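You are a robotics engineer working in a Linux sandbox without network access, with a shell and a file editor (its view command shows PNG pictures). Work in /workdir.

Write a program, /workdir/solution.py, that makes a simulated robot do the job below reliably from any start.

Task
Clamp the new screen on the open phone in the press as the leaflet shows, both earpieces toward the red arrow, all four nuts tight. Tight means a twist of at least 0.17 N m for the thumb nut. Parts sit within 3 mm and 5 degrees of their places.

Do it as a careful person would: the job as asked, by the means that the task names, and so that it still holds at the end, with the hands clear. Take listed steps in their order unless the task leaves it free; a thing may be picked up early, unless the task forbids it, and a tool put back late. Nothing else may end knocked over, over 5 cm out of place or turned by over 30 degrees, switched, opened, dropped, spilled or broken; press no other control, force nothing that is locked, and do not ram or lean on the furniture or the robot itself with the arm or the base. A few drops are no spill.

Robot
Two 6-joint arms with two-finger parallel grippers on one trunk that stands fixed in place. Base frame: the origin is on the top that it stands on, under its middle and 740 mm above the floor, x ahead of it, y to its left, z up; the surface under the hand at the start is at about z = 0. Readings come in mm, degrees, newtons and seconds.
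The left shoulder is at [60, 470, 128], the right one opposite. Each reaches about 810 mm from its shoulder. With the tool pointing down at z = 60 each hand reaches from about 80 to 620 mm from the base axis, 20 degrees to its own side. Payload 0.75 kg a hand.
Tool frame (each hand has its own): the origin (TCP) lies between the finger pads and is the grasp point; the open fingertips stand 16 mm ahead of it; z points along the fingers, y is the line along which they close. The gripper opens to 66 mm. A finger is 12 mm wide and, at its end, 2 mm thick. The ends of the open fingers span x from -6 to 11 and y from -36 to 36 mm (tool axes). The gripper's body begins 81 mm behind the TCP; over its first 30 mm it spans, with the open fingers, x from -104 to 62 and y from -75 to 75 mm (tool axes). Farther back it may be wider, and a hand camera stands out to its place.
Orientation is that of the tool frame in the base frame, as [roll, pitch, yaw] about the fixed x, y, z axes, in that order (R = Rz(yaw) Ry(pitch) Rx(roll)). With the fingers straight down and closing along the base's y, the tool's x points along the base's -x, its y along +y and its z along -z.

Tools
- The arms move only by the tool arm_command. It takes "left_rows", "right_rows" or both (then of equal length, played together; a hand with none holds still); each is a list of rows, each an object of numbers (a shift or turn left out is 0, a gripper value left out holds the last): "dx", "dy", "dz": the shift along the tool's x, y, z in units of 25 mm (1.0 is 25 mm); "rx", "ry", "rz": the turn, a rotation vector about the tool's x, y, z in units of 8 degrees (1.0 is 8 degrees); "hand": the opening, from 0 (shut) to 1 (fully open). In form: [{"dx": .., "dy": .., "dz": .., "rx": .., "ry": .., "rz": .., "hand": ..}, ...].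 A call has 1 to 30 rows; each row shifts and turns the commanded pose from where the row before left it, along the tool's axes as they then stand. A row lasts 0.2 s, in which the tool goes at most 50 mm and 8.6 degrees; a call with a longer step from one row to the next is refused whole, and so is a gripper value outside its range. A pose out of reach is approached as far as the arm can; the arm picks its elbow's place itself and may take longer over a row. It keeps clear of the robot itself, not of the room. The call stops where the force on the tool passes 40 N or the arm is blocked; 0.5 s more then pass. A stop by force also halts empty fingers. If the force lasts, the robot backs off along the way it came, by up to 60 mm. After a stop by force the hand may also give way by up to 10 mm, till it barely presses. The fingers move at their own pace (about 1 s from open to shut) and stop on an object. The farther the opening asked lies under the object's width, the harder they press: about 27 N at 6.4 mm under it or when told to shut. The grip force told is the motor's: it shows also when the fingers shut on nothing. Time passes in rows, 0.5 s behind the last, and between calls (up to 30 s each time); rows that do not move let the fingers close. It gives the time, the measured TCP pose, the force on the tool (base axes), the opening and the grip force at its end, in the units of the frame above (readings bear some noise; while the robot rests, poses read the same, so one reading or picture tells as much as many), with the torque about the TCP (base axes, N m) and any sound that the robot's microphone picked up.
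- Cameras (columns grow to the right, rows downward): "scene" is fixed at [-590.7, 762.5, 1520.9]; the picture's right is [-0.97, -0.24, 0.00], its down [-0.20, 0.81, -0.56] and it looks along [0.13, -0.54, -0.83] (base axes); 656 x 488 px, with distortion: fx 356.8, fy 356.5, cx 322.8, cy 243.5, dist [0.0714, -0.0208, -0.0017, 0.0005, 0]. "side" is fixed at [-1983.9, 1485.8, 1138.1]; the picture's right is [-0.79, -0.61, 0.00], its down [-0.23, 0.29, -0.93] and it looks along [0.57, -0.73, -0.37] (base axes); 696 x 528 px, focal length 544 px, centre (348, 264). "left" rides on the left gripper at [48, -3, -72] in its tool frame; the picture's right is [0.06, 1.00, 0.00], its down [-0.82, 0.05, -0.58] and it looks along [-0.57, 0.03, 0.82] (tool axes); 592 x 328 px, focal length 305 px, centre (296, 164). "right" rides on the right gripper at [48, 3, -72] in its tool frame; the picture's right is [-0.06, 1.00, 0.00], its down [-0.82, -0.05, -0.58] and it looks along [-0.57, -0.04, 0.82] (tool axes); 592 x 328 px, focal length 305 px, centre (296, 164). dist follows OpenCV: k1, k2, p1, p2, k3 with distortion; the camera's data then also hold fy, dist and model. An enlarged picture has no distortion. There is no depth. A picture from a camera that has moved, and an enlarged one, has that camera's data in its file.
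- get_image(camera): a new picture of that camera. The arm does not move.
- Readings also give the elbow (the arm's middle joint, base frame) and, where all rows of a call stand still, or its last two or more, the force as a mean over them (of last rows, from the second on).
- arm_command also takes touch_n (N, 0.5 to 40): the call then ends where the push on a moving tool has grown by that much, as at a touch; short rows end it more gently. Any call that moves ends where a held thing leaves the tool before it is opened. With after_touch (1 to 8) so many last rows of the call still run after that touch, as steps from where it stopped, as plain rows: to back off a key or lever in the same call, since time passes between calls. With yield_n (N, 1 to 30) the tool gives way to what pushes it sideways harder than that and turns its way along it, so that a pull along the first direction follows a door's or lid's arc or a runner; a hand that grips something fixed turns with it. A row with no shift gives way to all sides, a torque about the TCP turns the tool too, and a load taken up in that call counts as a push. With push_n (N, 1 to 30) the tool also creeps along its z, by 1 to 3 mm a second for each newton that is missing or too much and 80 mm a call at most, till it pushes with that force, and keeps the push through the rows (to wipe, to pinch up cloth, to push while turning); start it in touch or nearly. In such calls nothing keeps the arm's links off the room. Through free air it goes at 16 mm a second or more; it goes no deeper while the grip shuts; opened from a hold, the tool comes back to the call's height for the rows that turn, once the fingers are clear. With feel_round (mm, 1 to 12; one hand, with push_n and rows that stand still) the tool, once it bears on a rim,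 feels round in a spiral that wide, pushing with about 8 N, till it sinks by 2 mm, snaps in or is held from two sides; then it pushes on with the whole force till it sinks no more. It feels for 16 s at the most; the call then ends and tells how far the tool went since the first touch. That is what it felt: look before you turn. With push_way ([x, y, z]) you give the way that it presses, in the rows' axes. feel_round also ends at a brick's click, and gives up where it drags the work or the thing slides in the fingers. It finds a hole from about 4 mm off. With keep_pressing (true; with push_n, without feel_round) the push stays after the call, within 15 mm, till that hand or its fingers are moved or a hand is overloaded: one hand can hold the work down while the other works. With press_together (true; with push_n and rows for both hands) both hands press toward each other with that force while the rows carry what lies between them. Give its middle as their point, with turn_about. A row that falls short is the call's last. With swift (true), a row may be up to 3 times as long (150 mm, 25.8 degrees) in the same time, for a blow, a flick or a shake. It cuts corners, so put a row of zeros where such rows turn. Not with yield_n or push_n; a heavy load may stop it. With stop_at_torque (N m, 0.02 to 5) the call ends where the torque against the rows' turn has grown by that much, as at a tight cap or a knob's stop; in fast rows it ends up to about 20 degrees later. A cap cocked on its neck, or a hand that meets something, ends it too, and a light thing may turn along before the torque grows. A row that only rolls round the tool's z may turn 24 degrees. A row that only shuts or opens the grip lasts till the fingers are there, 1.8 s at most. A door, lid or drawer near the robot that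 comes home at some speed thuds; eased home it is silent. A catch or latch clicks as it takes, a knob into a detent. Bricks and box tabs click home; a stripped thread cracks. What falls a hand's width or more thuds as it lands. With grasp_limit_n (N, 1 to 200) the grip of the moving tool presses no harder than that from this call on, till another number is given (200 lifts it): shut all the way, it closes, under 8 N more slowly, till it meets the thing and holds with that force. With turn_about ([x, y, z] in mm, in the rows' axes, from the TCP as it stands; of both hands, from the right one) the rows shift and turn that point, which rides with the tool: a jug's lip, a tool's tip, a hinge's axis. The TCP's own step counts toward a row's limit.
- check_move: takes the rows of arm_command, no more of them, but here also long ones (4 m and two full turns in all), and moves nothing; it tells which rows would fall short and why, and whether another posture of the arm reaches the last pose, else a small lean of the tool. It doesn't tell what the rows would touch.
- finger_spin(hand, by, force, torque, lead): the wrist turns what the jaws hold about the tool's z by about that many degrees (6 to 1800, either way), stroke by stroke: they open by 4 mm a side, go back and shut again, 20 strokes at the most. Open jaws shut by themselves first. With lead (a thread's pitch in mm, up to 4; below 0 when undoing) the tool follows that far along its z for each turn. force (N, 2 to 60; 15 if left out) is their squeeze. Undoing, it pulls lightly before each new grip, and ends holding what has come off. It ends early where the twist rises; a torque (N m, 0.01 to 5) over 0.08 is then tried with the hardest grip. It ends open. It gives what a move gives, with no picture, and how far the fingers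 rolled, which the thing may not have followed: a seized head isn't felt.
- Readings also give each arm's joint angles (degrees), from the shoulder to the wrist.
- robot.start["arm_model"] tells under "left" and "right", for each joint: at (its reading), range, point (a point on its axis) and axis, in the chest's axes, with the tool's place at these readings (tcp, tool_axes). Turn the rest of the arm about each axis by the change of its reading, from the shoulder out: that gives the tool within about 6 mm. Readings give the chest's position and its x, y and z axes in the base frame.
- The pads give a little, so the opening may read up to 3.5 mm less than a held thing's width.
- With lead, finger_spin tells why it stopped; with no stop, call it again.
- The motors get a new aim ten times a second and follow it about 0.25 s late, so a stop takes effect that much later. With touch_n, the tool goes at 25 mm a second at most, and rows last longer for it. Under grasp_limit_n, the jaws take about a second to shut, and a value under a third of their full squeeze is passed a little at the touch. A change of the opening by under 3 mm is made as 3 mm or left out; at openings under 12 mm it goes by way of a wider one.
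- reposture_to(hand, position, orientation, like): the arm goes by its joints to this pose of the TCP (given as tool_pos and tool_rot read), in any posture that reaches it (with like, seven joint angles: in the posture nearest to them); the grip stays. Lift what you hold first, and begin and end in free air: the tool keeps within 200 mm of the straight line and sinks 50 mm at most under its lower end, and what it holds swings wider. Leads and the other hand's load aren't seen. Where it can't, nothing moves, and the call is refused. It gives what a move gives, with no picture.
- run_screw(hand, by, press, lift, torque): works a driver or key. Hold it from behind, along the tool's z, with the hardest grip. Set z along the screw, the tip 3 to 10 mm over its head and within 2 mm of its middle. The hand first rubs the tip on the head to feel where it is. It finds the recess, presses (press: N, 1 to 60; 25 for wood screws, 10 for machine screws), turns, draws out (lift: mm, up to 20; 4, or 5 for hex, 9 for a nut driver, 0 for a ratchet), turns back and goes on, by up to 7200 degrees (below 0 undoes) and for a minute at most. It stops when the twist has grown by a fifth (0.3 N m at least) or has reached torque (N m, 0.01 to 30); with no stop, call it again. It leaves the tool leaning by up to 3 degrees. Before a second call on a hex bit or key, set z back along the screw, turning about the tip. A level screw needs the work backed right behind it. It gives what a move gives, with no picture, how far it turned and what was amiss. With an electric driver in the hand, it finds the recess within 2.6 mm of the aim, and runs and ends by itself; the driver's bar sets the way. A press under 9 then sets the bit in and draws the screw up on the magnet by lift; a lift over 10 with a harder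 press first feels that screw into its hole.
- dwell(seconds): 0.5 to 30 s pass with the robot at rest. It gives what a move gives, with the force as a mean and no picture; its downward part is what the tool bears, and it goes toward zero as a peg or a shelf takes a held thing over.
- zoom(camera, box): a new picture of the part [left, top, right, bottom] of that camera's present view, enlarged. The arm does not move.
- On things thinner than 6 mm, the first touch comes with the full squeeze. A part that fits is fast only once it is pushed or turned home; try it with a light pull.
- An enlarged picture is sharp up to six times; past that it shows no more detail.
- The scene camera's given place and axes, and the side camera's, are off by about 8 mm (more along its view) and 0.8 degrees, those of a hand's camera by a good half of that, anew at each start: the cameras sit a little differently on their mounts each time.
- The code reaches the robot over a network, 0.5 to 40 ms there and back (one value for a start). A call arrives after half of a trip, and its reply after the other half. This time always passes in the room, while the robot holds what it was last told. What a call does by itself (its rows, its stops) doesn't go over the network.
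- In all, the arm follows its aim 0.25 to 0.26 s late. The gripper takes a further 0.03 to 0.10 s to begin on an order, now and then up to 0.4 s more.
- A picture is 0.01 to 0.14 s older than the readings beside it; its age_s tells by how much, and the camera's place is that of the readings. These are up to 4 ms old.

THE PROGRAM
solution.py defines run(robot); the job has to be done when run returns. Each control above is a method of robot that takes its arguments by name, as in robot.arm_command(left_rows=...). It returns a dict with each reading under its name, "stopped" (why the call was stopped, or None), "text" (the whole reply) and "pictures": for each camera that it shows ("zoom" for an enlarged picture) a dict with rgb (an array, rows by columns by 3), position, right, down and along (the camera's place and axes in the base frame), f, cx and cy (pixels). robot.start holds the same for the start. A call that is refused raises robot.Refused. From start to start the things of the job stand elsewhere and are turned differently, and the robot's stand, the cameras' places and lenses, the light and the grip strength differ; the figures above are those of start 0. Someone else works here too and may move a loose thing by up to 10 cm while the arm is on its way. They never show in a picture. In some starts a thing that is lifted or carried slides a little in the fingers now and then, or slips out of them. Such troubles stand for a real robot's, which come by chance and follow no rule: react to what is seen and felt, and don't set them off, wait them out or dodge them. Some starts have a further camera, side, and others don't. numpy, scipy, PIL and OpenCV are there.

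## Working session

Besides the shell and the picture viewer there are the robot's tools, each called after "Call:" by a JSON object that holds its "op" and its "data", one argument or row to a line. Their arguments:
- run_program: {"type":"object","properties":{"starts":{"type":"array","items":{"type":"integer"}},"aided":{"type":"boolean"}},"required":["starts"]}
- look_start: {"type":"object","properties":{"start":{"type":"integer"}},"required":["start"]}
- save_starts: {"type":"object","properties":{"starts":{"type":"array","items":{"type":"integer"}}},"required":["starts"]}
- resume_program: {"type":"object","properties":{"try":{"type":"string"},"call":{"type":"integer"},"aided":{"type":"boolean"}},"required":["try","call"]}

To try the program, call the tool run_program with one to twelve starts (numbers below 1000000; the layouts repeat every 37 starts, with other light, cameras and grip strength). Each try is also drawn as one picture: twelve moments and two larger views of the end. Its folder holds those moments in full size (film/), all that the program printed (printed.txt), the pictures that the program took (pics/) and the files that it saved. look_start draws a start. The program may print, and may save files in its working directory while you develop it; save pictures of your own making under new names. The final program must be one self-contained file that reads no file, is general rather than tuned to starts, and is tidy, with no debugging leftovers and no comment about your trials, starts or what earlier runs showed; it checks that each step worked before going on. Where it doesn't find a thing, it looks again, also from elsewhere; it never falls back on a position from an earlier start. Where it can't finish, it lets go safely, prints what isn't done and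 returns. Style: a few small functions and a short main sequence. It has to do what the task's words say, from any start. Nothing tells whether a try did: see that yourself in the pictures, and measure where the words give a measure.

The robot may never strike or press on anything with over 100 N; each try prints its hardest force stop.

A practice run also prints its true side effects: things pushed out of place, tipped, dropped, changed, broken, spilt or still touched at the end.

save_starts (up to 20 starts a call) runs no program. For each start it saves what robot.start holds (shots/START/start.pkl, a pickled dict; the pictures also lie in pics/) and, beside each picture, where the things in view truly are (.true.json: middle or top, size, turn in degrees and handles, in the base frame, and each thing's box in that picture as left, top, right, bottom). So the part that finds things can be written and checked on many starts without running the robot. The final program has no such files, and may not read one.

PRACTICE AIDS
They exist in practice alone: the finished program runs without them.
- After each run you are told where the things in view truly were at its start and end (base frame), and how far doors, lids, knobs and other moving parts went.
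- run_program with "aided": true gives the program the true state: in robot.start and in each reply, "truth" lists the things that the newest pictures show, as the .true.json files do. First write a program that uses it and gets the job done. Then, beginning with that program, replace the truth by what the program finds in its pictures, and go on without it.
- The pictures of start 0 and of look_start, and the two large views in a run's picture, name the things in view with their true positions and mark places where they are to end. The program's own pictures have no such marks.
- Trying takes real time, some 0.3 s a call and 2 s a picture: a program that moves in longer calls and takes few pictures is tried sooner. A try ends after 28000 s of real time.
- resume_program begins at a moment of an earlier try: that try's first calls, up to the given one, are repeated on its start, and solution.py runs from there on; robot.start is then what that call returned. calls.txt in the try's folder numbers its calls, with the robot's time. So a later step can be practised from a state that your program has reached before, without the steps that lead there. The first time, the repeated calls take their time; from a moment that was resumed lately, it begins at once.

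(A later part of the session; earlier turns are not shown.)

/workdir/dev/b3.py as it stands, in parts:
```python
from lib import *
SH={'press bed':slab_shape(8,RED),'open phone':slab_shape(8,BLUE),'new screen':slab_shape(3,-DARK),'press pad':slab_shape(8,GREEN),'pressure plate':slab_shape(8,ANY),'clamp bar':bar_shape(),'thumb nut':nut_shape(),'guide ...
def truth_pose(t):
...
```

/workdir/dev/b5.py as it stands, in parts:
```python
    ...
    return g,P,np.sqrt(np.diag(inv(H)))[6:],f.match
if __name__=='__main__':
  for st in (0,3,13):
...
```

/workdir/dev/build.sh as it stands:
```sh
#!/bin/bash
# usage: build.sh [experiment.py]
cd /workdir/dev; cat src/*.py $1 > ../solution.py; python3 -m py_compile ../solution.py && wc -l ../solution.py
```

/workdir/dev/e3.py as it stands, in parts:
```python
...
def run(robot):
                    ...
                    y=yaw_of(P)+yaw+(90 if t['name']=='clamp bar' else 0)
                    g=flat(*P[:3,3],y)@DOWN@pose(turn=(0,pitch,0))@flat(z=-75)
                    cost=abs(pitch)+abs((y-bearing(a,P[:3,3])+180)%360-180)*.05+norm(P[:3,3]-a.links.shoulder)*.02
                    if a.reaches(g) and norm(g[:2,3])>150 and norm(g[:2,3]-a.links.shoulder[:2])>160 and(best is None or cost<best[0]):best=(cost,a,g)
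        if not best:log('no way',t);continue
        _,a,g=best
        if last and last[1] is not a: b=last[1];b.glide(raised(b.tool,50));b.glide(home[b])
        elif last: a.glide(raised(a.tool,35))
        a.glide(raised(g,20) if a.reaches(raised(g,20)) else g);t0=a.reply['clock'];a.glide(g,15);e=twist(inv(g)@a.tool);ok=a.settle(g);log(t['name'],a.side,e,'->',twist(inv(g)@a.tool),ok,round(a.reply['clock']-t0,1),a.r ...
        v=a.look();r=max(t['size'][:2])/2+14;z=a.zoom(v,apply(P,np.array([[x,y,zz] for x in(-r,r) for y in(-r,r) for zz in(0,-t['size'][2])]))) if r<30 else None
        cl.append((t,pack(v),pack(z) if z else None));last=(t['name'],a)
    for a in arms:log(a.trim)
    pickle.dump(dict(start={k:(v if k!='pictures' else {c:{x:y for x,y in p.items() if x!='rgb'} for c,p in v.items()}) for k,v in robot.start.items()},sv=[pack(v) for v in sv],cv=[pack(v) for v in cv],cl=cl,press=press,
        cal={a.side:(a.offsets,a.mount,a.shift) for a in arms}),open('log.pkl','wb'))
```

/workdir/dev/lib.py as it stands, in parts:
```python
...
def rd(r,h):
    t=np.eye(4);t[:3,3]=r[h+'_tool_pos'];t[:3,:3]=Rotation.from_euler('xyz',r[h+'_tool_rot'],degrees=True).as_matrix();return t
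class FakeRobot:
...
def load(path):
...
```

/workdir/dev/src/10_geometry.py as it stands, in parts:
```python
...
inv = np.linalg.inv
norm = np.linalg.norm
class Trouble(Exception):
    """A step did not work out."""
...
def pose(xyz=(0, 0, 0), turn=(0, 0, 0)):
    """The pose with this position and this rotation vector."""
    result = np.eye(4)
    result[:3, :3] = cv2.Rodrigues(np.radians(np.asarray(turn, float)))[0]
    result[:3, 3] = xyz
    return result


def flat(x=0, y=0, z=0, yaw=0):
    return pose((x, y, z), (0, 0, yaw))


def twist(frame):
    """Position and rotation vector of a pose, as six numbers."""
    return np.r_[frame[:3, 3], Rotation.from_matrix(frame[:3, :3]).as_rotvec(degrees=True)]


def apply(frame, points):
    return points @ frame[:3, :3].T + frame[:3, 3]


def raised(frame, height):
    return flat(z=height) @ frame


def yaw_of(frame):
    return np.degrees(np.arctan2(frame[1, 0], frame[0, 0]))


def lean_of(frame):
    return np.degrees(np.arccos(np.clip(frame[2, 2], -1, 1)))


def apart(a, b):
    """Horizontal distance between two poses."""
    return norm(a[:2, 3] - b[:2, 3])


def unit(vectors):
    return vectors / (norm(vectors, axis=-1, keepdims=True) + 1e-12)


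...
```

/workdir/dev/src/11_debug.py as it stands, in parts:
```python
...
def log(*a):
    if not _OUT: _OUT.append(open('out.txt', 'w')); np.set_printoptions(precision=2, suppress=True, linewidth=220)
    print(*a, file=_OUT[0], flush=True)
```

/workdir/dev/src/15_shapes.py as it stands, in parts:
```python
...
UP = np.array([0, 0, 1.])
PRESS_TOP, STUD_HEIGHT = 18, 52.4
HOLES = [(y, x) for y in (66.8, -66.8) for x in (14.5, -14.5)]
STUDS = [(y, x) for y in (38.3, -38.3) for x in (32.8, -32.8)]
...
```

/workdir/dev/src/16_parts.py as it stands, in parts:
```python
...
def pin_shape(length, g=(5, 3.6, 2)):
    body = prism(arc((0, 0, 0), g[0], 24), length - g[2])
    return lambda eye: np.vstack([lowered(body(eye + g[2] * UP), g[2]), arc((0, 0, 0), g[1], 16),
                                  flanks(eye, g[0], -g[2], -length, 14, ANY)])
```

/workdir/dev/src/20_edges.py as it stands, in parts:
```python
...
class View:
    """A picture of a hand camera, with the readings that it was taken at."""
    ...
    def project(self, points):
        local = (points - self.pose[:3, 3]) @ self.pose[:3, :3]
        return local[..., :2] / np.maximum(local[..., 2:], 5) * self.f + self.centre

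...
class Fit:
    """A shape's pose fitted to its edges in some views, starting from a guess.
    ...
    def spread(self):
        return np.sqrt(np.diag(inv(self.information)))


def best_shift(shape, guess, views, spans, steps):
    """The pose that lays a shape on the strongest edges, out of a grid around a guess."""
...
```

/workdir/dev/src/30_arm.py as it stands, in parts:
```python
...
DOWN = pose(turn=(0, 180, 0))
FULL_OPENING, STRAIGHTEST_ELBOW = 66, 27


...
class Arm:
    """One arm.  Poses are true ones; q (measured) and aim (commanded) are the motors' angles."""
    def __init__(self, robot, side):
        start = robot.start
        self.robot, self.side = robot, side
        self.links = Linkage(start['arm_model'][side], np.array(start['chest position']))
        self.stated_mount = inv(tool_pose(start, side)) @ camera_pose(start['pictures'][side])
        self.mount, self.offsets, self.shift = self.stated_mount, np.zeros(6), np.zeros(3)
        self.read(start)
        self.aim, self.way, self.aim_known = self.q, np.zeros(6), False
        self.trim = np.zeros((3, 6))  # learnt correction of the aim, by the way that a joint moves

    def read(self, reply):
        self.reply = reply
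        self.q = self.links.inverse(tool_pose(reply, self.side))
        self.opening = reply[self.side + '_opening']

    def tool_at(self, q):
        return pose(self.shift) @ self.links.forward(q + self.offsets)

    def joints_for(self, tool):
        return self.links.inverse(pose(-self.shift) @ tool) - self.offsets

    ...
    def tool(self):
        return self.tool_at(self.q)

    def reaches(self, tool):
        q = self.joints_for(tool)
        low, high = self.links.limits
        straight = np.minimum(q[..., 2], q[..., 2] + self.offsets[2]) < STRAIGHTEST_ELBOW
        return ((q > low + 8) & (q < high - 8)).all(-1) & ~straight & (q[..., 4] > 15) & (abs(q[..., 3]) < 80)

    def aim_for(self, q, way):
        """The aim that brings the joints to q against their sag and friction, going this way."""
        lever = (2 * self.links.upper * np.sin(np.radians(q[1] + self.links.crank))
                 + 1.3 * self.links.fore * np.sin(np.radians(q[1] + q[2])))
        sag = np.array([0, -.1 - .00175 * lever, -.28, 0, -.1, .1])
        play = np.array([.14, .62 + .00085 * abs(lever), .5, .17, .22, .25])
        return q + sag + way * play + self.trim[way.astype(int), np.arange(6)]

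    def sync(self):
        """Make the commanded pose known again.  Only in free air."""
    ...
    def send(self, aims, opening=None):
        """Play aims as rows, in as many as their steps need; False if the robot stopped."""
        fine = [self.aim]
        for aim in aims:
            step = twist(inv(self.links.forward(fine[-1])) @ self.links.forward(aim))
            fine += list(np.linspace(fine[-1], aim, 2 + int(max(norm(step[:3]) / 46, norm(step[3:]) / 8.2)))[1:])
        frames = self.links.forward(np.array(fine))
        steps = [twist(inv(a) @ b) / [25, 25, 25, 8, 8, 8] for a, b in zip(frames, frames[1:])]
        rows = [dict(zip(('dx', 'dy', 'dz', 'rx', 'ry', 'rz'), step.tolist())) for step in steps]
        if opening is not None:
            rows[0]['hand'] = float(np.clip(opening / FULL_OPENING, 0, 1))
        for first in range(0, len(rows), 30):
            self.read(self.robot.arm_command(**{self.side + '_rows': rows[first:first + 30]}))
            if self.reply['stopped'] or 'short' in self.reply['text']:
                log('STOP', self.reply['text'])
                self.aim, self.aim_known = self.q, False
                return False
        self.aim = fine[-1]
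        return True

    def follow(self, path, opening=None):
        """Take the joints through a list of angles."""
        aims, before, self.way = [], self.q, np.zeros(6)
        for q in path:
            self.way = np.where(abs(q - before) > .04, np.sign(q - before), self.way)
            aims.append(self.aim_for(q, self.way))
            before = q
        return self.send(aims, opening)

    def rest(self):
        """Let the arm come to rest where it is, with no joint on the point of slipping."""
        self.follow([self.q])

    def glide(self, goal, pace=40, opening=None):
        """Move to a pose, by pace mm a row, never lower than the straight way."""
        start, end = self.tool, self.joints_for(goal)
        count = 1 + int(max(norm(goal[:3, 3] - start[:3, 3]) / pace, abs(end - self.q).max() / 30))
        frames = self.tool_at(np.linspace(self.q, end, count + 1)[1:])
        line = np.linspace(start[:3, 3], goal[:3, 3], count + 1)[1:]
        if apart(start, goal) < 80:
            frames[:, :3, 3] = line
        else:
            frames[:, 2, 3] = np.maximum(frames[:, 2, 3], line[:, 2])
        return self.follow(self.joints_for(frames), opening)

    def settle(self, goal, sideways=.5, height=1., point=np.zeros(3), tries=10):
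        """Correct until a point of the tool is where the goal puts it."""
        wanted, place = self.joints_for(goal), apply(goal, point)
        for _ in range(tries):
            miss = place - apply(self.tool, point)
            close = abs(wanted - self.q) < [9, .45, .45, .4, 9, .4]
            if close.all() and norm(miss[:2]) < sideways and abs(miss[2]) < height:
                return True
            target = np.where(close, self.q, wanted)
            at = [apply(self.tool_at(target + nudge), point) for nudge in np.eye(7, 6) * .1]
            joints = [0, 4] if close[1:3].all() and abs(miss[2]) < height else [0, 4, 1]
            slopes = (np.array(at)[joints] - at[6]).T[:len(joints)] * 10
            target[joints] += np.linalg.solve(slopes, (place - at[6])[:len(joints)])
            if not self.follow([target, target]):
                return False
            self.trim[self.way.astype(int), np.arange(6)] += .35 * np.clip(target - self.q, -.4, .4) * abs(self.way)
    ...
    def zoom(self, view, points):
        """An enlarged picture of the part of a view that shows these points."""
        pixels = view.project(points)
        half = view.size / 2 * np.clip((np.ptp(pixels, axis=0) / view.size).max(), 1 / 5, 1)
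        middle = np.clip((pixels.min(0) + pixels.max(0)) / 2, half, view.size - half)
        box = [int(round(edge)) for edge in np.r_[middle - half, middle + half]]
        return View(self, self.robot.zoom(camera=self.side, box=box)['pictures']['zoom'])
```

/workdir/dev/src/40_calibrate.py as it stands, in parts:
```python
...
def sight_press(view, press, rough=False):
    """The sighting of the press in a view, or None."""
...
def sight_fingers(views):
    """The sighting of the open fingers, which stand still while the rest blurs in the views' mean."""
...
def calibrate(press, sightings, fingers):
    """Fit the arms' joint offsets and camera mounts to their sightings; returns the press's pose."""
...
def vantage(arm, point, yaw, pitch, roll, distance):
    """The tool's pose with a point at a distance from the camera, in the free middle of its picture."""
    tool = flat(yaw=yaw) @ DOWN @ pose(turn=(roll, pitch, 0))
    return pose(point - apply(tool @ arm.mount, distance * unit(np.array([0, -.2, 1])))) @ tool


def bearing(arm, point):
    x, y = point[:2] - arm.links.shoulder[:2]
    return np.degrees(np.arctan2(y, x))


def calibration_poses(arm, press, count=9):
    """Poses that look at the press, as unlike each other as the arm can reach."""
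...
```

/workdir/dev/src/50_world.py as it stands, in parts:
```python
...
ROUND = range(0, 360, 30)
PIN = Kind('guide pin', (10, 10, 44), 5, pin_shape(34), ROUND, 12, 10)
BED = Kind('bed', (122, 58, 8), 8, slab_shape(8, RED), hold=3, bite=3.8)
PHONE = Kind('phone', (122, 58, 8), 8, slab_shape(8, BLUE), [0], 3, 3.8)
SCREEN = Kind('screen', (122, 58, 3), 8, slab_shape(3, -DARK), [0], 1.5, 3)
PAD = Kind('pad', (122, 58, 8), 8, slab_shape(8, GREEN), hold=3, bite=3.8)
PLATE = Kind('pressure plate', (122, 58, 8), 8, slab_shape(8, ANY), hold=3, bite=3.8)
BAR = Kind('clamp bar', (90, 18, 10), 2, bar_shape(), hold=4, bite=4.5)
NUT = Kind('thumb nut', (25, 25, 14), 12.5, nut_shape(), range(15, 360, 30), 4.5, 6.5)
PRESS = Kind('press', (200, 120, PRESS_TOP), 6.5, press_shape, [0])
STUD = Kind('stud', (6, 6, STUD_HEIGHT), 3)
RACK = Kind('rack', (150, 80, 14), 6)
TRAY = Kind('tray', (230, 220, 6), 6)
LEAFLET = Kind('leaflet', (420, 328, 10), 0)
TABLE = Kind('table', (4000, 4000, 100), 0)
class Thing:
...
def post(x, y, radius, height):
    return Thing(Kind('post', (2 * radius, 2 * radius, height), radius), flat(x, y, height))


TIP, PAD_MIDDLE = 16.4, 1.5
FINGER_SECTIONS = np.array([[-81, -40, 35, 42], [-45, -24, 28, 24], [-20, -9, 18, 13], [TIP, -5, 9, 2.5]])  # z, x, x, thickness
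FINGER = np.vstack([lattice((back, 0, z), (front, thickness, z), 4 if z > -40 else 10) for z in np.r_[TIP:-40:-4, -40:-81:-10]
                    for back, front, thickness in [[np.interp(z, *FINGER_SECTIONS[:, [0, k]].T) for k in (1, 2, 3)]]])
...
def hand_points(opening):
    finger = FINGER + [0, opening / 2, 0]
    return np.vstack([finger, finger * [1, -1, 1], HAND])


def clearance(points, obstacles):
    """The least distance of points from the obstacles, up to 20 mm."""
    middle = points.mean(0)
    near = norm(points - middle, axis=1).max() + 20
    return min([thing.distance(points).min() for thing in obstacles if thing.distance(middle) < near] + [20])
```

View /workdir/pics/a.png

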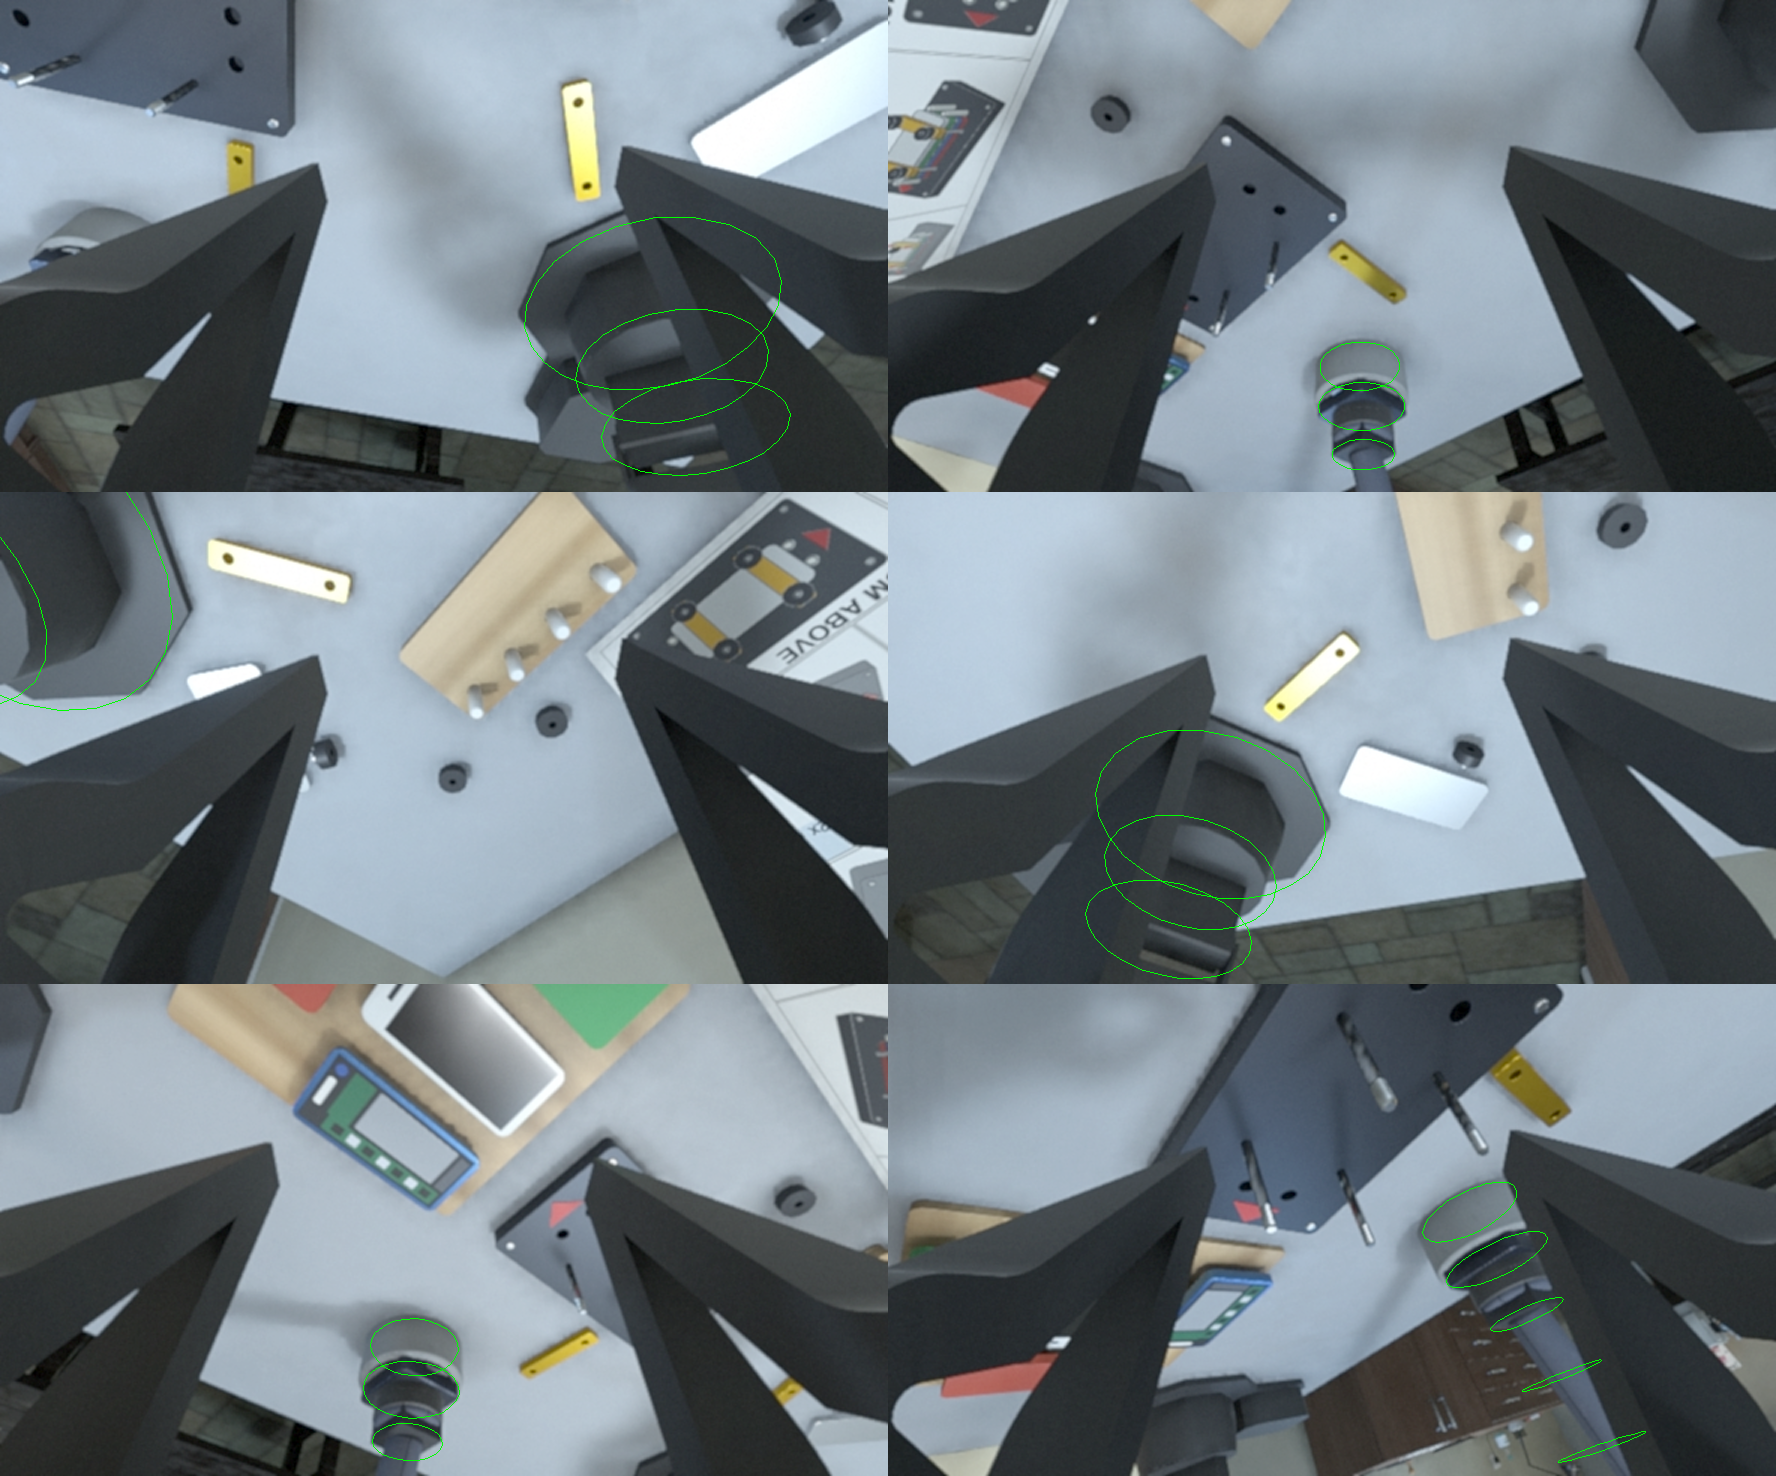

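```bash
cd /workdir/dev; python - <<'EOF'
p='src/50_world.py';s=open(p).read()
s=s.replace("4 if z > -40 else 10) for z in np.r_[TIP:-40:-4, -40:-81:-10]","6 if z > -40 else 16) for z in np.r_[TIP:-40:-5, -45:-82:-12]")
open(p,'w').write(s)
p='src/30_arm.py';s=open(p).read()
s=s.replace("""        self.aim, self.way, self.aim_known = self.q, np.zeros(6), False
        self.trim = np.zeros((3, 6))  # learnt correction of the aim, by the way that a joint moves
""","""        self.aim, self.aim_known = self.q, False
        self.lead = np.zeros(3)  # how far beside a place the tool has to aim to come down on it
        self.load = self.hold = None  # the thing in the hand, and its pose in the tool's frame
""")
s=s.replace("return q + sag + way * play + self.trim[way.astype(int), np.arange(6)]","return q + sag + way * play")
a=s.index("    def follow(self");s=s[:a]+'''    def follow(self, path, opening=None):
        """Take the joints through a list of angles."""
        aims, before, way = [], self.q, np.zeros(6)
        for q in path:
            way = np.where(abs(q - before) > .04, np.sign(q - before), way)
            aims.append(self.aim_for(q, way))
            before = q
        return self.send(aims, opening)

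    def rest(self):
        """Let the arm come to rest where it is, with no joint on the point of slipping."""
        self.follow([self.q])

    def set_fingers(self, opening):
        self.read(self.robot.arm_command(**{self.side + '_rows': [dict(hand=min(opening / FULL_OPENING, 1))]}))

    def leaned(self, tool):
        """The pose, leaned outward as far as the arm needs to reach it."""
        axis = np.cross(unit((tool[:3, 3] - self.links.shoulder) * [1, 1, 0]), UP)
        options = np.array([pose(turn=axis * lean) @ tool for lean in range(0, 31, 2)])
        options[:, :3, 3] = tool[:3, 3]
        return options[self.reaches(options).argmax()]

    def course(self, start, goal, pace=40):
        """The joints' angles from pose to pose, by pace mm a row, never lower than the straight way."""
        first, last = self.joints_for(start), self.joints_for(goal)
        count = 1 + int(max(norm(goal[:3, 3] - start[:3, 3]) / pace, abs(last - first).max() / 16))
        frames = self.tool_at(np.linspace(first, last, count + 1)[1:])
        line = np.linspace(start[:3, 3], goal[:3, 3], count + 1)[1:]
        if apart(start, goal) < 80:
            frames[:, :3, 3] = line
        else:
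            frames[:, 2, 3] = np.maximum(frames[:, 2, 3], line[:, 2])
        return list(self.joints_for(frames))

    def glide(self, goal, pace=40, opening=None):
        return self.follow(self.course(self.tool, goal, pace), opening)

    def rise(self, height, pace=3):
        return self.glide(raised(self.tool, height), pace)

    def hover(self, goal, within, point=np.zeros(3)):
        """Come down on a pose until a point of the tool meets its place; the joints always run up from one side."""
        for attempt in range(8):
            aim = pose(self.lead) @ goal
            top, low = self.joints_for(raised(aim, 6)), self.joints_for(aim)
            if not self.follow([top - RUN_UP, top - RUN_UP, *np.linspace(top, low, 4)]):
                return False
            miss = apply(goal, point) - apply(self.tool, point)
            self.lead = np.clip(self.lead + .7 * miss, -4, 4)
            log('   hover', miss, 'lead', self.lead, twist(inv(goal) @ self.tool)[3:])
            if norm(miss[:2]) < within * (1 + attempt / 6) and abs(miss[2]) < 1.5:
                return True
        return False

    def picture(self):
        self.rest()
        return View(self, self.robot.get_image(camera=self.side)['pictures'][self.side])

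    def close_up(self, points):
        """An enlarged picture that shows these points."""
        self.rest()
        whole = View(self, self.robot.start['pictures'][self.side])
        pixels = np.clip(whole.project(points), 0, whole.size)
        half = whole.size / 2 * np.clip((np.ptp(pixels, axis=0) / whole.size).max(), 1 / 4, 1)
        middle = np.clip((pixels.min(0) + pixels.max(0)) / 2, half, whole.size - half)
        box = [int(round(edge)) for edge in np.r_[middle - half, middle + half]]
        return View(self, self.robot.zoom(camera=self.side, box=box)['pictures']['zoom'])
'''
s=s.replace("FULL_OPENING, STRAIGHTEST_ELBOW = 66, 27","FULL_OPENING, STRAIGHTEST_ELBOW = 66, 27\nRUN_UP = np.array([.35, 0, 0, .8, 0, 1])")
open(p,'w').write(s)
EOF
cat > src/60_bench.py <<'EOF'


# ---------------------------------------------------------------- planning

CRUISE = 100  # nothing that travels hangs lower than this
PITCHES = (0, -8, 8, -16, 16, -24, 24, -32, 32, -45, 45, -55, 55)


def grip_of(kind, pitch, bite, shift=0):
    """The tool's pose in the frame of a thing that it grips."""
    middle = 0 if kind is NUT and not pitch else PAD_MIDDLE
    return flat(shift, 0, -kind.hold) @ DOWN @ pose(turn=(0, pitch, 0)) @ flat(-middle, 0, bite - TIP)


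class Bench:
    """The arms and all that stands around them."""

    def __init__(self, robot):
        self.robot = robot
        self.arms = [Arm(robot, side) for side in ('right', 'left')]
        self.things, self.press = [], None
        self.fixtures = [Thing(TABLE, flat()), post(0, 0, 52, 50), post(0, 0, 36, 100), post(0, 0, 26, 600)]
        for arm in self.arms:
            x, y, _ = arm.links.shoulder
            self.fixtures += [post(x, y, 112, 20), post(x, y, 80, 170)]
            arm.home = flat(x + 260, y, 230) @ DOWN

    def obstacles(self, but=None):
        return [thing for thing in self.fixtures + self.things if thing is not but and not any(thing is arm.load for arm in self.arms)]

    def strain(self, arm, tools):
        """How awkward poses are for an arm (infinite out of reach)."""
        q = arm.joints_for(tools)
        tilt = np.degrees(np.arccos(np.clip(-tools[..., 2, 2], -1, 1)))
        cost = tilt / 8 + abs(q[..., 5]) / 90 + np.maximum(50 - q[..., 2], 0) / 12
        return np.where(arm.reaches(tools), cost, np.inf)

    def best_pose(self, arm, tools, lift, opening, obstacles):
        """Cost and index of the best among poses that the hand comes down to from lift mm above."""
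        costs = np.maximum(self.strain(arm, tools), self.strain(arm, raised(tools, lift)))
        points, best = hand_points(opening), (np.inf, 0)
        for index in np.argsort(costs):
            if costs[index] >= best[0]:
                break
            hand = apply(tools[index], points)
            if clearance(hand, obstacles) > .7:
                best = min(best, (costs[index] + max(7 - clearance(hand + 6 * UP, obstacles), 0) / 2, index))
        return best

    def plan(self, thing, targets, lift, arms=None, pitches=PITCHES):
        """The best arm, grip, opening and target to carry a thing with, or None."""
        kind, best = thing.kind, (np.inf, None)
        obstacles, width = self.obstacles(thing), kind.size[1]
        turns = np.array([turn @ flat(yaw=yaw) for turn in kind.turns[:1 if len(kind.turns) < 3 else None] for yaw in (0, 180)][:None]) if len(kind.turns) < 3 else kind.turns
        shifts = (0, 12, -12) if kind.size[0] > 50 else (0,)
        for arm, pitch, shift, shallow, gap in itertools.product(arms or self.arms, pitches, shifts, (0, 1.5, 3, 5, 8, 11), (6, 3.5)):
            cost = abs(shift) / 5 + shallow / 3 + (6 - gap) / 3
            if cost + abs(pitch) / 8 >= best[0] or shallow > kind.bite + 1:
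                continue
            opening = min(width + 2 * gap, FULL_OPENING)
            for grips in ([turns] if len(kind.turns) > 1 else turns[:, None]):
                grip = grip_of(kind, pitch, kind.bite - shallow, shift)
                take, i = self.best_pose(arm, thing.pose @ grips @ grip, 15, opening, obstacles)
                if cost + take >= best[0]:
                    continue
                places = (targets[:, None] @ grips).reshape(-1, 4, 4)
                put, j = self.best_pose(arm, places @ grip, lift, width + 6, obstacles)
                if cost + take + put < best[0]:
                    best = cost + take + put, (arm, grips[i] @ grip, opening, places[j] @ inv(grips[i]))
        return best[1]

    # ------------------------------------------------------------ moving about

    def outline(self, arm, opening=None):
        """Points of the hand and its load, in the tool's frame."""
        points = hand_points(max(opening or 0, arm.opening))
        return np.vstack([points, Thing(arm.load.kind, arm.hold).points()]) if arm.load else points

    def travel(self, arm, goal, opening=None):
        """Go up, across and down to a pose; the other arm makes room first."""
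        for other in self.arms:
            if other is not arm and apart(other.tool, other.home) > 30:
                self.cross(other, other.home)
        self.cross(arm, goal, opening)

    def cross(self, arm, goal, opening=None):
        points, tall = self.outline(arm, opening), [thing for thing in self.obstacles() if thing.points()[:, 2].max() > CRUISE - 10]
        start, end = (arm.leaned(raised(tool, max(CRUISE - apply(tool, points)[:, 2].min(), 0))) for tool in (arm.tool, goal))
        if start[2, 3] > arm.tool[2, 3] + 3:
            arm.glide(start, 20)
        if not arm.aim_known:
            arm.sync()
        hubs = [pose(arm.links.shoulder * [1, .55, 0] + [190, 0, max(tool[2, 3], 160)] - tool[:3, 3]) @ tool for tool in (start, end)]
        courses = [sum((arm.course(a, b) for a, b in zip(stops, stops[1:])), [])
                   for stops in ([start, end], [start, hubs[0], end], [start, hubs[1], end], [start, *hubs, end])]
        rooms = [min(clearance(apply(arm.tool_at(q), points), tall) for q in course) for course in courses[:1]]
        if rooms[0] < 15:
            rooms += [min(clearance(apply(arm.tool_at(q), points), tall) for q in course) - 3 for course in courses[1:]]
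            log('   rooms', np.array(rooms))
        if not (arm.follow(courses[np.argmax(rooms)], opening) and (end is goal or arm.glide(goal, 15))):
            raise Trouble('the %s arm was stopped on its way' % arm.side)

    def vantages(self, arm, point, distance=190):
        cases = itertools.product(range(-150, 151, 30), (0, -15, 15, -30), (0,))
        tools = np.array([vantage(arm, point, bearing(arm, point) + yaw, pitch, roll, distance) for yaw, pitch, roll in cases])
        points, obstacles = self.outline(arm, FULL_OPENING), self.obstacles()
        return np.array([tool for tool in tools[arm.reaches(tools)] if clearance(apply(tool, points), obstacles) > 10])
EOF
cat > e5.py <<'EOF'

KINDS={'press bed':BED,'open phone':PHONE,'new screen':SCREEN,'press pad':PAD,'pressure plate':PLATE,'clamp bar':BAR,'thumb nut':NUT,'guide pin':PIN}
def truth_pose(t):
    y=t['yaw']+(90 if t['name']=='clamp bar' else 0)
    return pose(t['centre'])@flat(yaw=y)@pose(turn=(t['tilt'],0,0))@flat(z=t['size'][2]/2)
def pack(v): return dict(side=v.arm.side,q=v.q,opening=v.opening,rgb=v.rgb.astype(np.uint8),f=v.f,cx=v.centre[0],cy=v.centre[1])
DATA=[]
def setup(robot):
    T=robot.start['truth'];c=np.array([t for t in T if t['name']=='new screen'][0]['centre'])*[1,1,0]+[-43,-219,18]
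    b=Bench(robot);press=flat(*c,90);S={};F={};sv=[];cv=[]
    for a in b.arms:a.sync();a.glide(a.home)
    for a,sg in zip(b.arms,(-1,1)):
        vs=[];p=np.array([270,-270 if sg<0 else 190,240])
        for yaw in (150,90,30,-30,-90,-150):
            a.glide(flat(*p,bearing(a,p)-sg*yaw)@DOWN);vs.append(a.picture())
        sv+=vs;S[a]=[]
        for g in calibration_poses(a,press)[::-sg]:
            a.glide(g);v=a.picture();vs.append(v);cv.append(v);s=sight_press(v,press,True)
            if s:S[a].append(s)
        F[a]=sight_fingers(vs);log('fingers',F[a] is not None,len(S[a]),a.reply['clock'])
        a.glide(raised(a.tool,30));a.glide(a.home)
    press=b.press=calibrate(press,S,F);off=press[:3,3]-c;log(twist(press),c)
    b.fixtures+=[Thing(PRESS,press),Thing(RACK,press@flat(-225,-110,-4)),Thing(TRAY,press@flat(255,-40,-12))]+[Thing(STUD,press@flat(*at,STUD_HEIGHT)) for at in STUDS]
    L=[t for t in T if t['name']=='leaflet'][0]['centre'];b.fixtures.append(Thing(LEAFLET,flat(*L,-90)@pose(turn=(54,0,0))))
    b.things=[Thing(KINDS[t['name']],pose(off)@truth_pose(t)) for t in T if t['name'] in KINDS]
    b.dump=lambda:pickle.dump(dict(start={k:(v if k!='pictures' else {c:{x:y for x,y in p.items() if x!='rgb'} for c,p in v.items()}) for k,v in robot.start.items()},sv=[pack(v) for v in sv],cv=[pack(v) for v in cv],data=DATA,press=press,
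        cal={a.side:(a.offsets,a.mount,a.shift) for a in b.arms}),open('log.pkl','wb'))
    return b
def inspect(b,arm,thing,tool,tag='src'):
    k=thing.kind;c=apply(thing.pose,-k.size[2]/2*UP);V=b.vantages(arm,c);q=arm.joints_for(V)
    last=(abs(q-arm.joints_for(tool))@[1,1,1,1,1,.5]).argmin();rays=unit((V@arm.mount)[:,:3,3]-c)
    first=(np.minimum(norm(rays-rays[last],axis=1),.55)*400-abs(q-q[last])@[1,1,1,1,1,.5]).argmax();views=[]
    for i in(first,last):
        b.travel(arm,V[i],66);views.append(arm.close_up(thing.points(14)))
    g=best_shift(k.shape,thing.pose,views,(6,6,0,0,0,15 if k is NUT else 0),(.5,.5,1,1,1,3))
    f=Fit(k.shape,g,views,(5,5,5,2,2,10));log(' ',tag,k.name,twist(inv(thing.pose)@f.pose),'z',f.pose[2,3].round(1),round(f.match,2))
    DATA.append((tag,k.name,f.pose,[pack(v) for v in views]));thing.pose=f.pose
def feel_hold(b,arm,tag):
    k=arm.load.kind;t=Thing(k,arm.tool@arm.hold);v=arm.close_up(t.points(6));sh=pin_shape(44) if k is PIN else k.shape
    f=Fit(sh,t.pose,[v],(2,2,2,3,3,3));h=inv(v.tool)@f.pose;log('  hold',tag,twist(inv(arm.hold)@h),round(f.match,2),f.count,f.spread(),'abs',twist(h@DOWN),arm.opening)
    DATA.append(('hold',k.name,f.pose,[pack(v)]));return h
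def pick(b,thing,targets,lift,pitches=PITCHES):
    P=b.plan(thing,targets,lift,pitches=pitches)
    if not P: log('NO PLAN',thing.kind.name,twist(thing.pose));return
    arm=P[0];inspect(b,arm,thing,thing.pose@P[1]);P=b.plan(thing,targets,lift,[arm],pitches)
    if not P: log('NO PLAN 2',thing.kind.name,twist(thing.pose));return
    arm,grip,opening,target=P;tool=thing.pose@grip;k=thing.kind;up=k.hold+k.bite+4
    log('pick',k.name,arm.side,'grip',twist(grip@DOWN),opening,arm.joints_for(tool),arm.joints_for(target@grip),arm.reply['clock'])
    b.travel(arm,raised(tool,up+10),opening);arm.hover(raised(tool,up),.9)
    arm.rise(tool[2,3]-arm.tool[2,3]);log('  down',arm.tool[:3,3]-tool[:3,3])
    arm.set_fingers(0);log('  shut',arm.opening,arm.tool[:3,3]-tool[:3,3])
    h=inv(arm.tool)@thing.pose;d=twist(grip@h);arm.hold=inv(grip)@(pose([d[0],0,d[2]],[0,d[4],0]) if len(k.turns)<3 else inv(inv(grip@h)));
    if len(k.turns)>2:
        d=twist(h@grip);arm.hold=pose([d[0],0,d[2]],[0,d[4],0])@inv(grip)
    arm.load=thing;arm.rise(15);return arm,target
def release(b,arm,target):
    t=arm.load;arm.set_fingers(t.kind.size[1]+7);t.pose=target;t.seated=True;arm.load=None
def put(b,arm,target,gate,mode):
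    k=arm.load.kind;goal=target@inv(arm.hold);b.travel(arm,arm.leaned(raised(goal,gate+10)))
    arm.hold=feel_hold(b,arm,'over');goal=target@inv(arm.hold);tip=apply(arm.hold,-k.size[2]*UP)
    v=arm.picture();f=Fit(press_shape,b.press,[v],(1,1,1,.1,.1,.2));log('  press',twist(inv(b.press)@f.pose),round(f.match,2),f.count);DATA.append(('press',k.name,f.pose,[pack(v)]))
    err=lambda:(apply(inv(target),apply(arm.tool,tip))+k.size[2]*UP)
    for n in range(6):
        if not arm.hover(raised(goal,gate+2),.5,tip):log('  hover failed')
        arm.rise(-7,1.5);e=err();log('  probe',n,e,'gate',gate,arm.reply[arm.side+'_contact_force'])
        if e[2]<gate-2.5:break
        if mode=='feel':
            r=b.robot.arm_command(**{arm.side+'_rows':[{}]*3},push_n=6,feel_round=4,push_way=(arm.tool[:3,:3].T@-UP).tolist());arm.read(r);log('  FEEL',r['text'][:400],err());arm.aim,arm.aim_known=arm.aim_for(arm.q,np.zeros(6)),False
            if err()[2]<gate-2:break
    if k is NUT:
        arm.rise(-3,1.5);log('  more',err());return
    arm.rise(-err()[2]-3,2.5);log('  seat',err(),arm.reply[arm.side+'_contact_force']);
    arm.rise(-3,1.5);log('  more',err(),arm.reply[arm.side+'_contact_force']);feel_hold(b,arm,'seated')
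    release(b,arm,target)
def run(robot):
    b=setup(robot)
    try: job(b)
    except Exception as e:
        import traceback;log(traceback.format_exc())
    b.dump()
def job(b):
    of=lambda k:[t for t in b.things if t.kind is k and not t.seated];D=12;mode='peck'
    for at in HOLES:
        if not of(PIN):break
        r=pick(b,of(PIN)[0],np.array([b.press@flat(*at,44-D)]),D+10)
        if r:t=r[0].load;put(b,*r,D,mode);inspect(b,r[0],t,r[0].tool,'dst')
    z=0
    for k in(BED,PHONE,SCREEN,PAD,PLATE):
        gate=STUD_HEIGHT-z;z+=k.size[2];r=pick(b,of(k)[0],np.array([b.press@flat(z=z)]),gate+8)
        if r:t=r[0].load;put(b,*r,gate,mode);inspect(b,r[0],t,r[0].tool,'dst')
    for x in(38.3,-38.3):
        gate=STUD_HEIGHT-z;r=pick(b,of(BAR)[0],np.array([b.press@flat(x,0,z+10,90)]),gate+8)
        if r:t=r[0].load;put(b,*r,gate,mode);inspect(b,r[0],t,r[0].tool,'dst')
    for at in STUDS:
        N=[t for t in of(NUT) if lean_of(t.pose)<20]
        if not N:break
        gate=STUD_HEIGHT-z-10;r=pick(b,N[0],np.array([b.press@flat(*at,z+24)]),gate+8,(0,))
        if r:
            arm=r[0];t=arm.load;put(b,*r,gate,'feel')
            for n in range(4):
                R=b.robot.finger_spin(hand=arm.side,by=1800,torque=.28,lead=1);arm.read(R);log('  SPIN',R['text'][:500],(inv(r[1])@arm.tool@arm.hold)[:3,3],R['clock'])
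                if n>=1 and 'twist' in R['text']:break
            arm.aim,arm.aim_known=arm.aim_for(arm.q,np.zeros(6)),False
            release(b,arm,r[1]);inspect(b,arm,t,arm.tool,'dst')
    b.cross(arm,arm.home)
EOF
./build.sh e5.py; python - <<'EOF'
import json
for s in (5,6,11,12,14,17,18):
    T=json.load(open(f'/workdir/shots/{s}/pics/000_scene.true.json'))
    T=T if isinstance(T,list) else T.get('things',T)
    print(s,[(t['name'][-5:],t['centre'][:2]) for t in T if t['name'] in('thumb nut','clamp bar','pressure plate')],len(T))
EOF
```

```text
896 ../solution.py
5 [('plate', [115.0, -218.0]), ('p bar', [398.0, -401.0]), ('p bar', [245.0, -469.0]), ('b nut', [322.0, -77.0])] 13
6 [('plate', [185.0, -240.0]), ('p bar', [333.0, -37.0]), ('p bar', [182.0, -368.0]), ('b nut', [327.0, -440.0]), ('b nut', [98.0, -189.0]), ('b nut', [278.0, -399.0]), ('b nut', [363.0, -45.0])] 16
11 [('plate', [187.0, -199.0]), ('p bar', [240.0, -324.0]), ('p bar', [186.0, -425.0]), ('b nut', [386.0, -296.0]), ('b nut', [309.0, -443.0]), ('b nut', [48.0, -171.0])] 15
12 [('plate', [53.0, -124.0]), ('p bar', [306.0, 7.0]), ('p bar', [499.0, -307.0]), ('b nut', [262.0, -169.0]), ('b nut', [352.0, -112.0])] 14
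14 [('plate', [171.0, -236.0]), ('p bar', [338.0, 67.0]), ('p bar', [193.0, -390.0]), ('b nut', [145.0, 74.0])] 13
17 [('plate', [60.0, -207.0]), ('p bar', [133.0, -324.0]), ('p bar', [112.0, 92.0]), ('b nut', [312.0, -287.0]), ('b nut', [209.0, -205.0]), ('b nut', [103.0, -102.0]), ('b nut', [307.0, -344.0])] 16
18 [('plate', [350.0, -369.0]), ('p bar', [87.0, -145.0]), ('p bar', [185.0, -338.0]), ('b nut', [108.0, -58.0]), ('b nut', [241.0, -273.0]), ('b nut', [213.0, -110.0]), ('b nut', [325.0, -86.0])] 16
```

```bash
cd /workdir/dev; cat > mock.py <<'EOF'
from lib import *
import json
class Mock:
    def __init__(s,start):
        s.start=start;s.r=dict(start);s.P={h:rd(start,h) for h in('left','right')};s.r['stopped']=None;s.r['text']='';s.r['clock']=0
    def rep(s):
        for h,P in s.P.items(): s.r[h+'_tool_pos']=P[:3,3];s.r[h+'_tool_rot']=Rotation.from_matrix(P[:3,:3]).as_euler('xyz',degrees=True)
        return dict(s.r)
    def arm_command(s,**k):
        for h in s.P:
            for r in k.get(h+'_rows',[]):
                s.P[h]=s.P[h]@pose([r.get(a,0)*25 for a in('dx','dy','dz')],[r.get(a,0)*8 for a in('rx','ry','rz')]);s.r['clock']+=.2
                if 'hand' in r:s.r[h+'_opening']=r['hand']*66
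        s.r['clock']+=.5;return s.rep()
    def reposture_to(s,hand,position,orientation,like):
        s.P[hand]=pose(position,Rotation.from_euler('xyz',orientation,degrees=True).as_rotvec(degrees=True));return s.rep()
KINDS={'press bed':BED,'open phone':PHONE,'new screen':SCREEN,'press pad':PAD,'pressure plate':PLATE,'clamp bar':BAR,'thumb nut':NUT,'guide pin':PIN}
def truth_pose(t):
    y=t['yaw']+(90 if t['name']=='clamp bar' else 0)
    return pose(t['centre'])@flat(yaw=y)@pose(turn=(t['tilt'],0,0))@flat(z=t['size'][2]/2)
def truths(s):
    out=[]
    for f in glob.glob(f'/workdir/shots/{s}/pics/*.true.json'):
        T=json.load(open(f));T=T if isinstance(T,list) else T.get('things',T)
        for t in T:
            if not any(t['name']==u['name'] and t['centre']==u['centre'] for u in out):out.append(t)
    return out
def bench(s):
    st=pickle.load(open(f'/workdir/shots/{s}/start.pkl','rb'));b=Bench(Mock(st));T=truths(s)
    c=np.array([t for t in T if t['name']=='new screen'][0]['centre'])*[1,1,0]+[-42,-219,18];press=b.press=flat(*c,90)
    b.fixtures+=[Thing(PRESS,press),Thing(RACK,press@flat(-225,-110,-4)),Thing(TRAY,press@flat(255,-40,-12))]+[Thing(STUD,press@flat(*at,STUD_HEIGHT)) for at in STUDS]
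    L=[t for t in T if t['name']=='leaflet'][0]['centre'];b.fixtures.append(Thing(LEAFLET,flat(*L,-90)@pose(turn=(54,0,0))))
    b.things=[Thing(KINDS[t['name']],truth_pose(t)) for t in T if t['name'] in KINDS and t['name']!='guide pin']
    b.things+=[Thing(PIN,press@flat(-169-38*i,-132,30)) for i in range(4)]
    return b
def log(*a):print(*a)
import lib;lib.log=log
if __name__=='__main__':
  for s in map(int,sys.argv[1:]):
    b=bench(s);print('==',s,b.press[:2,3]);of=lambda k:[t for t in b.things if t.kind is k and not t.seated];todo=[(PIN,b.press@flat(*at,32),22,PITCHES) for at in HOLES];z=0
    for k in(BED,PHONE,SCREEN,PAD,PLATE):todo.append((k,b.press@flat(z=z+k.size[2]),STUD_HEIGHT-z+8,PITCHES));z+=k.size[2]
    todo+=[(BAR,b.press@flat(x,0,45,90),25,PITCHES) for x in(38.3,-38.3)]+[(NUT,b.press@flat(*at,59),15,(0,)) for at in STUDS];out=[]
    for k,tg,lift,ps in todo:
        if not of(k):continue
        t=of(k)[0];t0=time.time();P=b.plan(t,tg[None],lift,pitches=ps);dt=time.time()-t0
        if P:
            arm,g,o,T=P;d=twist(inv(DOWN)@inv(flat(yaw=yaw_of(g@DOWN)))@g);out.append(f'{k.name[-5:]}:{arm.side[0]} p{d[4]:.0f} o{o:.0f} z{g[2,3]:.1f} {dt:.1f}s')
            V=b.vantages(arm,t.pose[:3,3]);b.travel(arm,raised(t.pose@g,20),o);arm.load=t;arm.hold=inv(g);b.travel(arm,arm.leaned(raised(T@g,lift)));arm.load=None
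            if len(V)<6:out.append(f'V{len(V)}')
        else: out.append(f'{k.name[-5:]}:NONE{t.pose[:3,3].round()} {dt:.1f}s')
        t.pose=tg;t.seated=True
    print(' | '.join(out))
EOF
python mock.py 0 1 2 15 17 2>&1 | tail -40
```

```text
== 0 [216. -55.]
   rooms [ 5.2 17.  17.  17. ]
   rooms [13.51 17.   17.   17.  ]
e pin:r p0 o22 z-5.6 0.1s | e pin:r p0 o22 z-5.6 0.0s | e pin:r p0 o22 z-5.6 0.0s | e pin:r p0 o22 z-5.6 0.0s | bed:l p0 o66 z9.6 0.1s | phone:l p0 o66 z9.6 2.3s | creen:l p0 o66 z13.4 2.2s | pad:l p0 o66 z9.6 1.0s | plate:r p0 o66 z9.6 0.0s | p bar:r p0 o30 z7.9 0.4s | p bar:r p0 o30 z7.9 0.1s | b nut:r p0 o37 z5.4 0.0s | b nut:NONE[ 293. -469.   12.] 0.2s | b nut:r p-0 o37 z8.4 0.2s | b nut:r p0 o37 z5.4 0.0s
== 1 [366.  45.]
e pin:r p-24 o22 z-5.5 3.1s | e pin:r p-24 o22 z-5.5 2.3s | e pin:r p0 o22 z-5.6 0.0s | e pin:r p0 o22 z-5.6 0.0s | bed:l p0 o66 z9.6 0.1s | phone:l p0 o66 z9.6 0.5s | creen:l p0 o66 z13.4 0.8s | pad:l p0 o66 z9.6 0.1s | plate:r p-8 o66 z11.2 1.3s | p bar:r p32 o30 z7.8 4.0s | p bar:r p0 o30 z7.9 0.2s | b nut:NONE[247. -99.  24.] 0.1s | b nut:NONE[ 433. -304.   14.] 0.0s | b nut:NONE[493.  65.  14.] 0.0s | b nut:NONE[451. -68.  14.] 0.2s
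== 2 [366. -55.]
e pin:r p0 o22 z-5.6 0.1s | e pin:r p0 o22 z-5.6 0.5s | e pin:r p0 o22 z-5.6 0.0s | e pin:r p0 o22 z-5.6 0.0s | bed:l p-16 o66 z11.0 1.8s | phone:l p16 o66 z8.7 3.6s | creen:l p16 o66 z13.9 4.2s | pad:l p-16 o66 z9.5 1.9s | plate:r p0 o66 z9.6 0.1s | p bar:r p0 o30 z7.9 0.1s | p bar:r p0 o30 z7.9 0.0s | b nut:r p0 o37 z5.4 0.0s | b nut:r p0 o37 z5.4 0.1s | b nut:r p0 o37 z5.4 0.0s
== 15 [166. -55.]
   rooms [-8.85 17.   17.   17.  ]
   rooms [-23.46  17.    17.    17.  ]
   rooms [ 4.49 17.   17.   17.  ]
   rooms [14.75 17.   17.   17.  ]
e pin:r p0 o22 z-5.6 0.0s | e pin:r p0 o22 z-5.6 0.0s | e pin:r p0 o22 z-5.6 0.0s | e pin:r p0 o22 z-5.6 0.0s | bed:l p0 o66 z9.6 0.2s | phone:l p0 o66 z9.6 2.3s | creen:l p0 o66 z13.4 2.0s | pad:l p0 o66 z9.6 1.7s | plate:r p8 o66 z10.8 0.5s | p bar:r p0 o30 z7.9 0.1s | p bar:r p0 o30 z7.9 0.1s | b nut:r p0 o37 z5.4 0.0s | b nut:r p0 o37 z5.4 0.2s | b nut:r p0 o37 z5.4 0.0s
== 17 [216.  45.]
   rooms [-10.49  17.    17.    17.  ]
e pin:r p-8 o22 z-5.5 0.9s | e pin:r p-8 o22 z-5.5 2.0s | e pin:r p0 o22 z-5.6 0.0s | e pin:r p0 o22 z-5.6 0.0s | bed:l p0 o66 z9.6 0.1s | phone:l p0 o66 z9.6 1.1s | creen:l p0 o66 z13.4 1.2s | pad:l p0 o66 z9.6 0.2s | plate:r p0 o66 z9.6 0.0s | p bar:r p0 o30 z7.9 1.8s | p bar:l p0 o30 z7.9 0.4s | b nut:r p0 o37 z5.4 0.1s | b nut:NONE[ 209. -205.   14.] 0.1s | b nut:r p-0 o37 z5.4 0.1s | b nut:r p0 o37 z5.4 0.0s
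```

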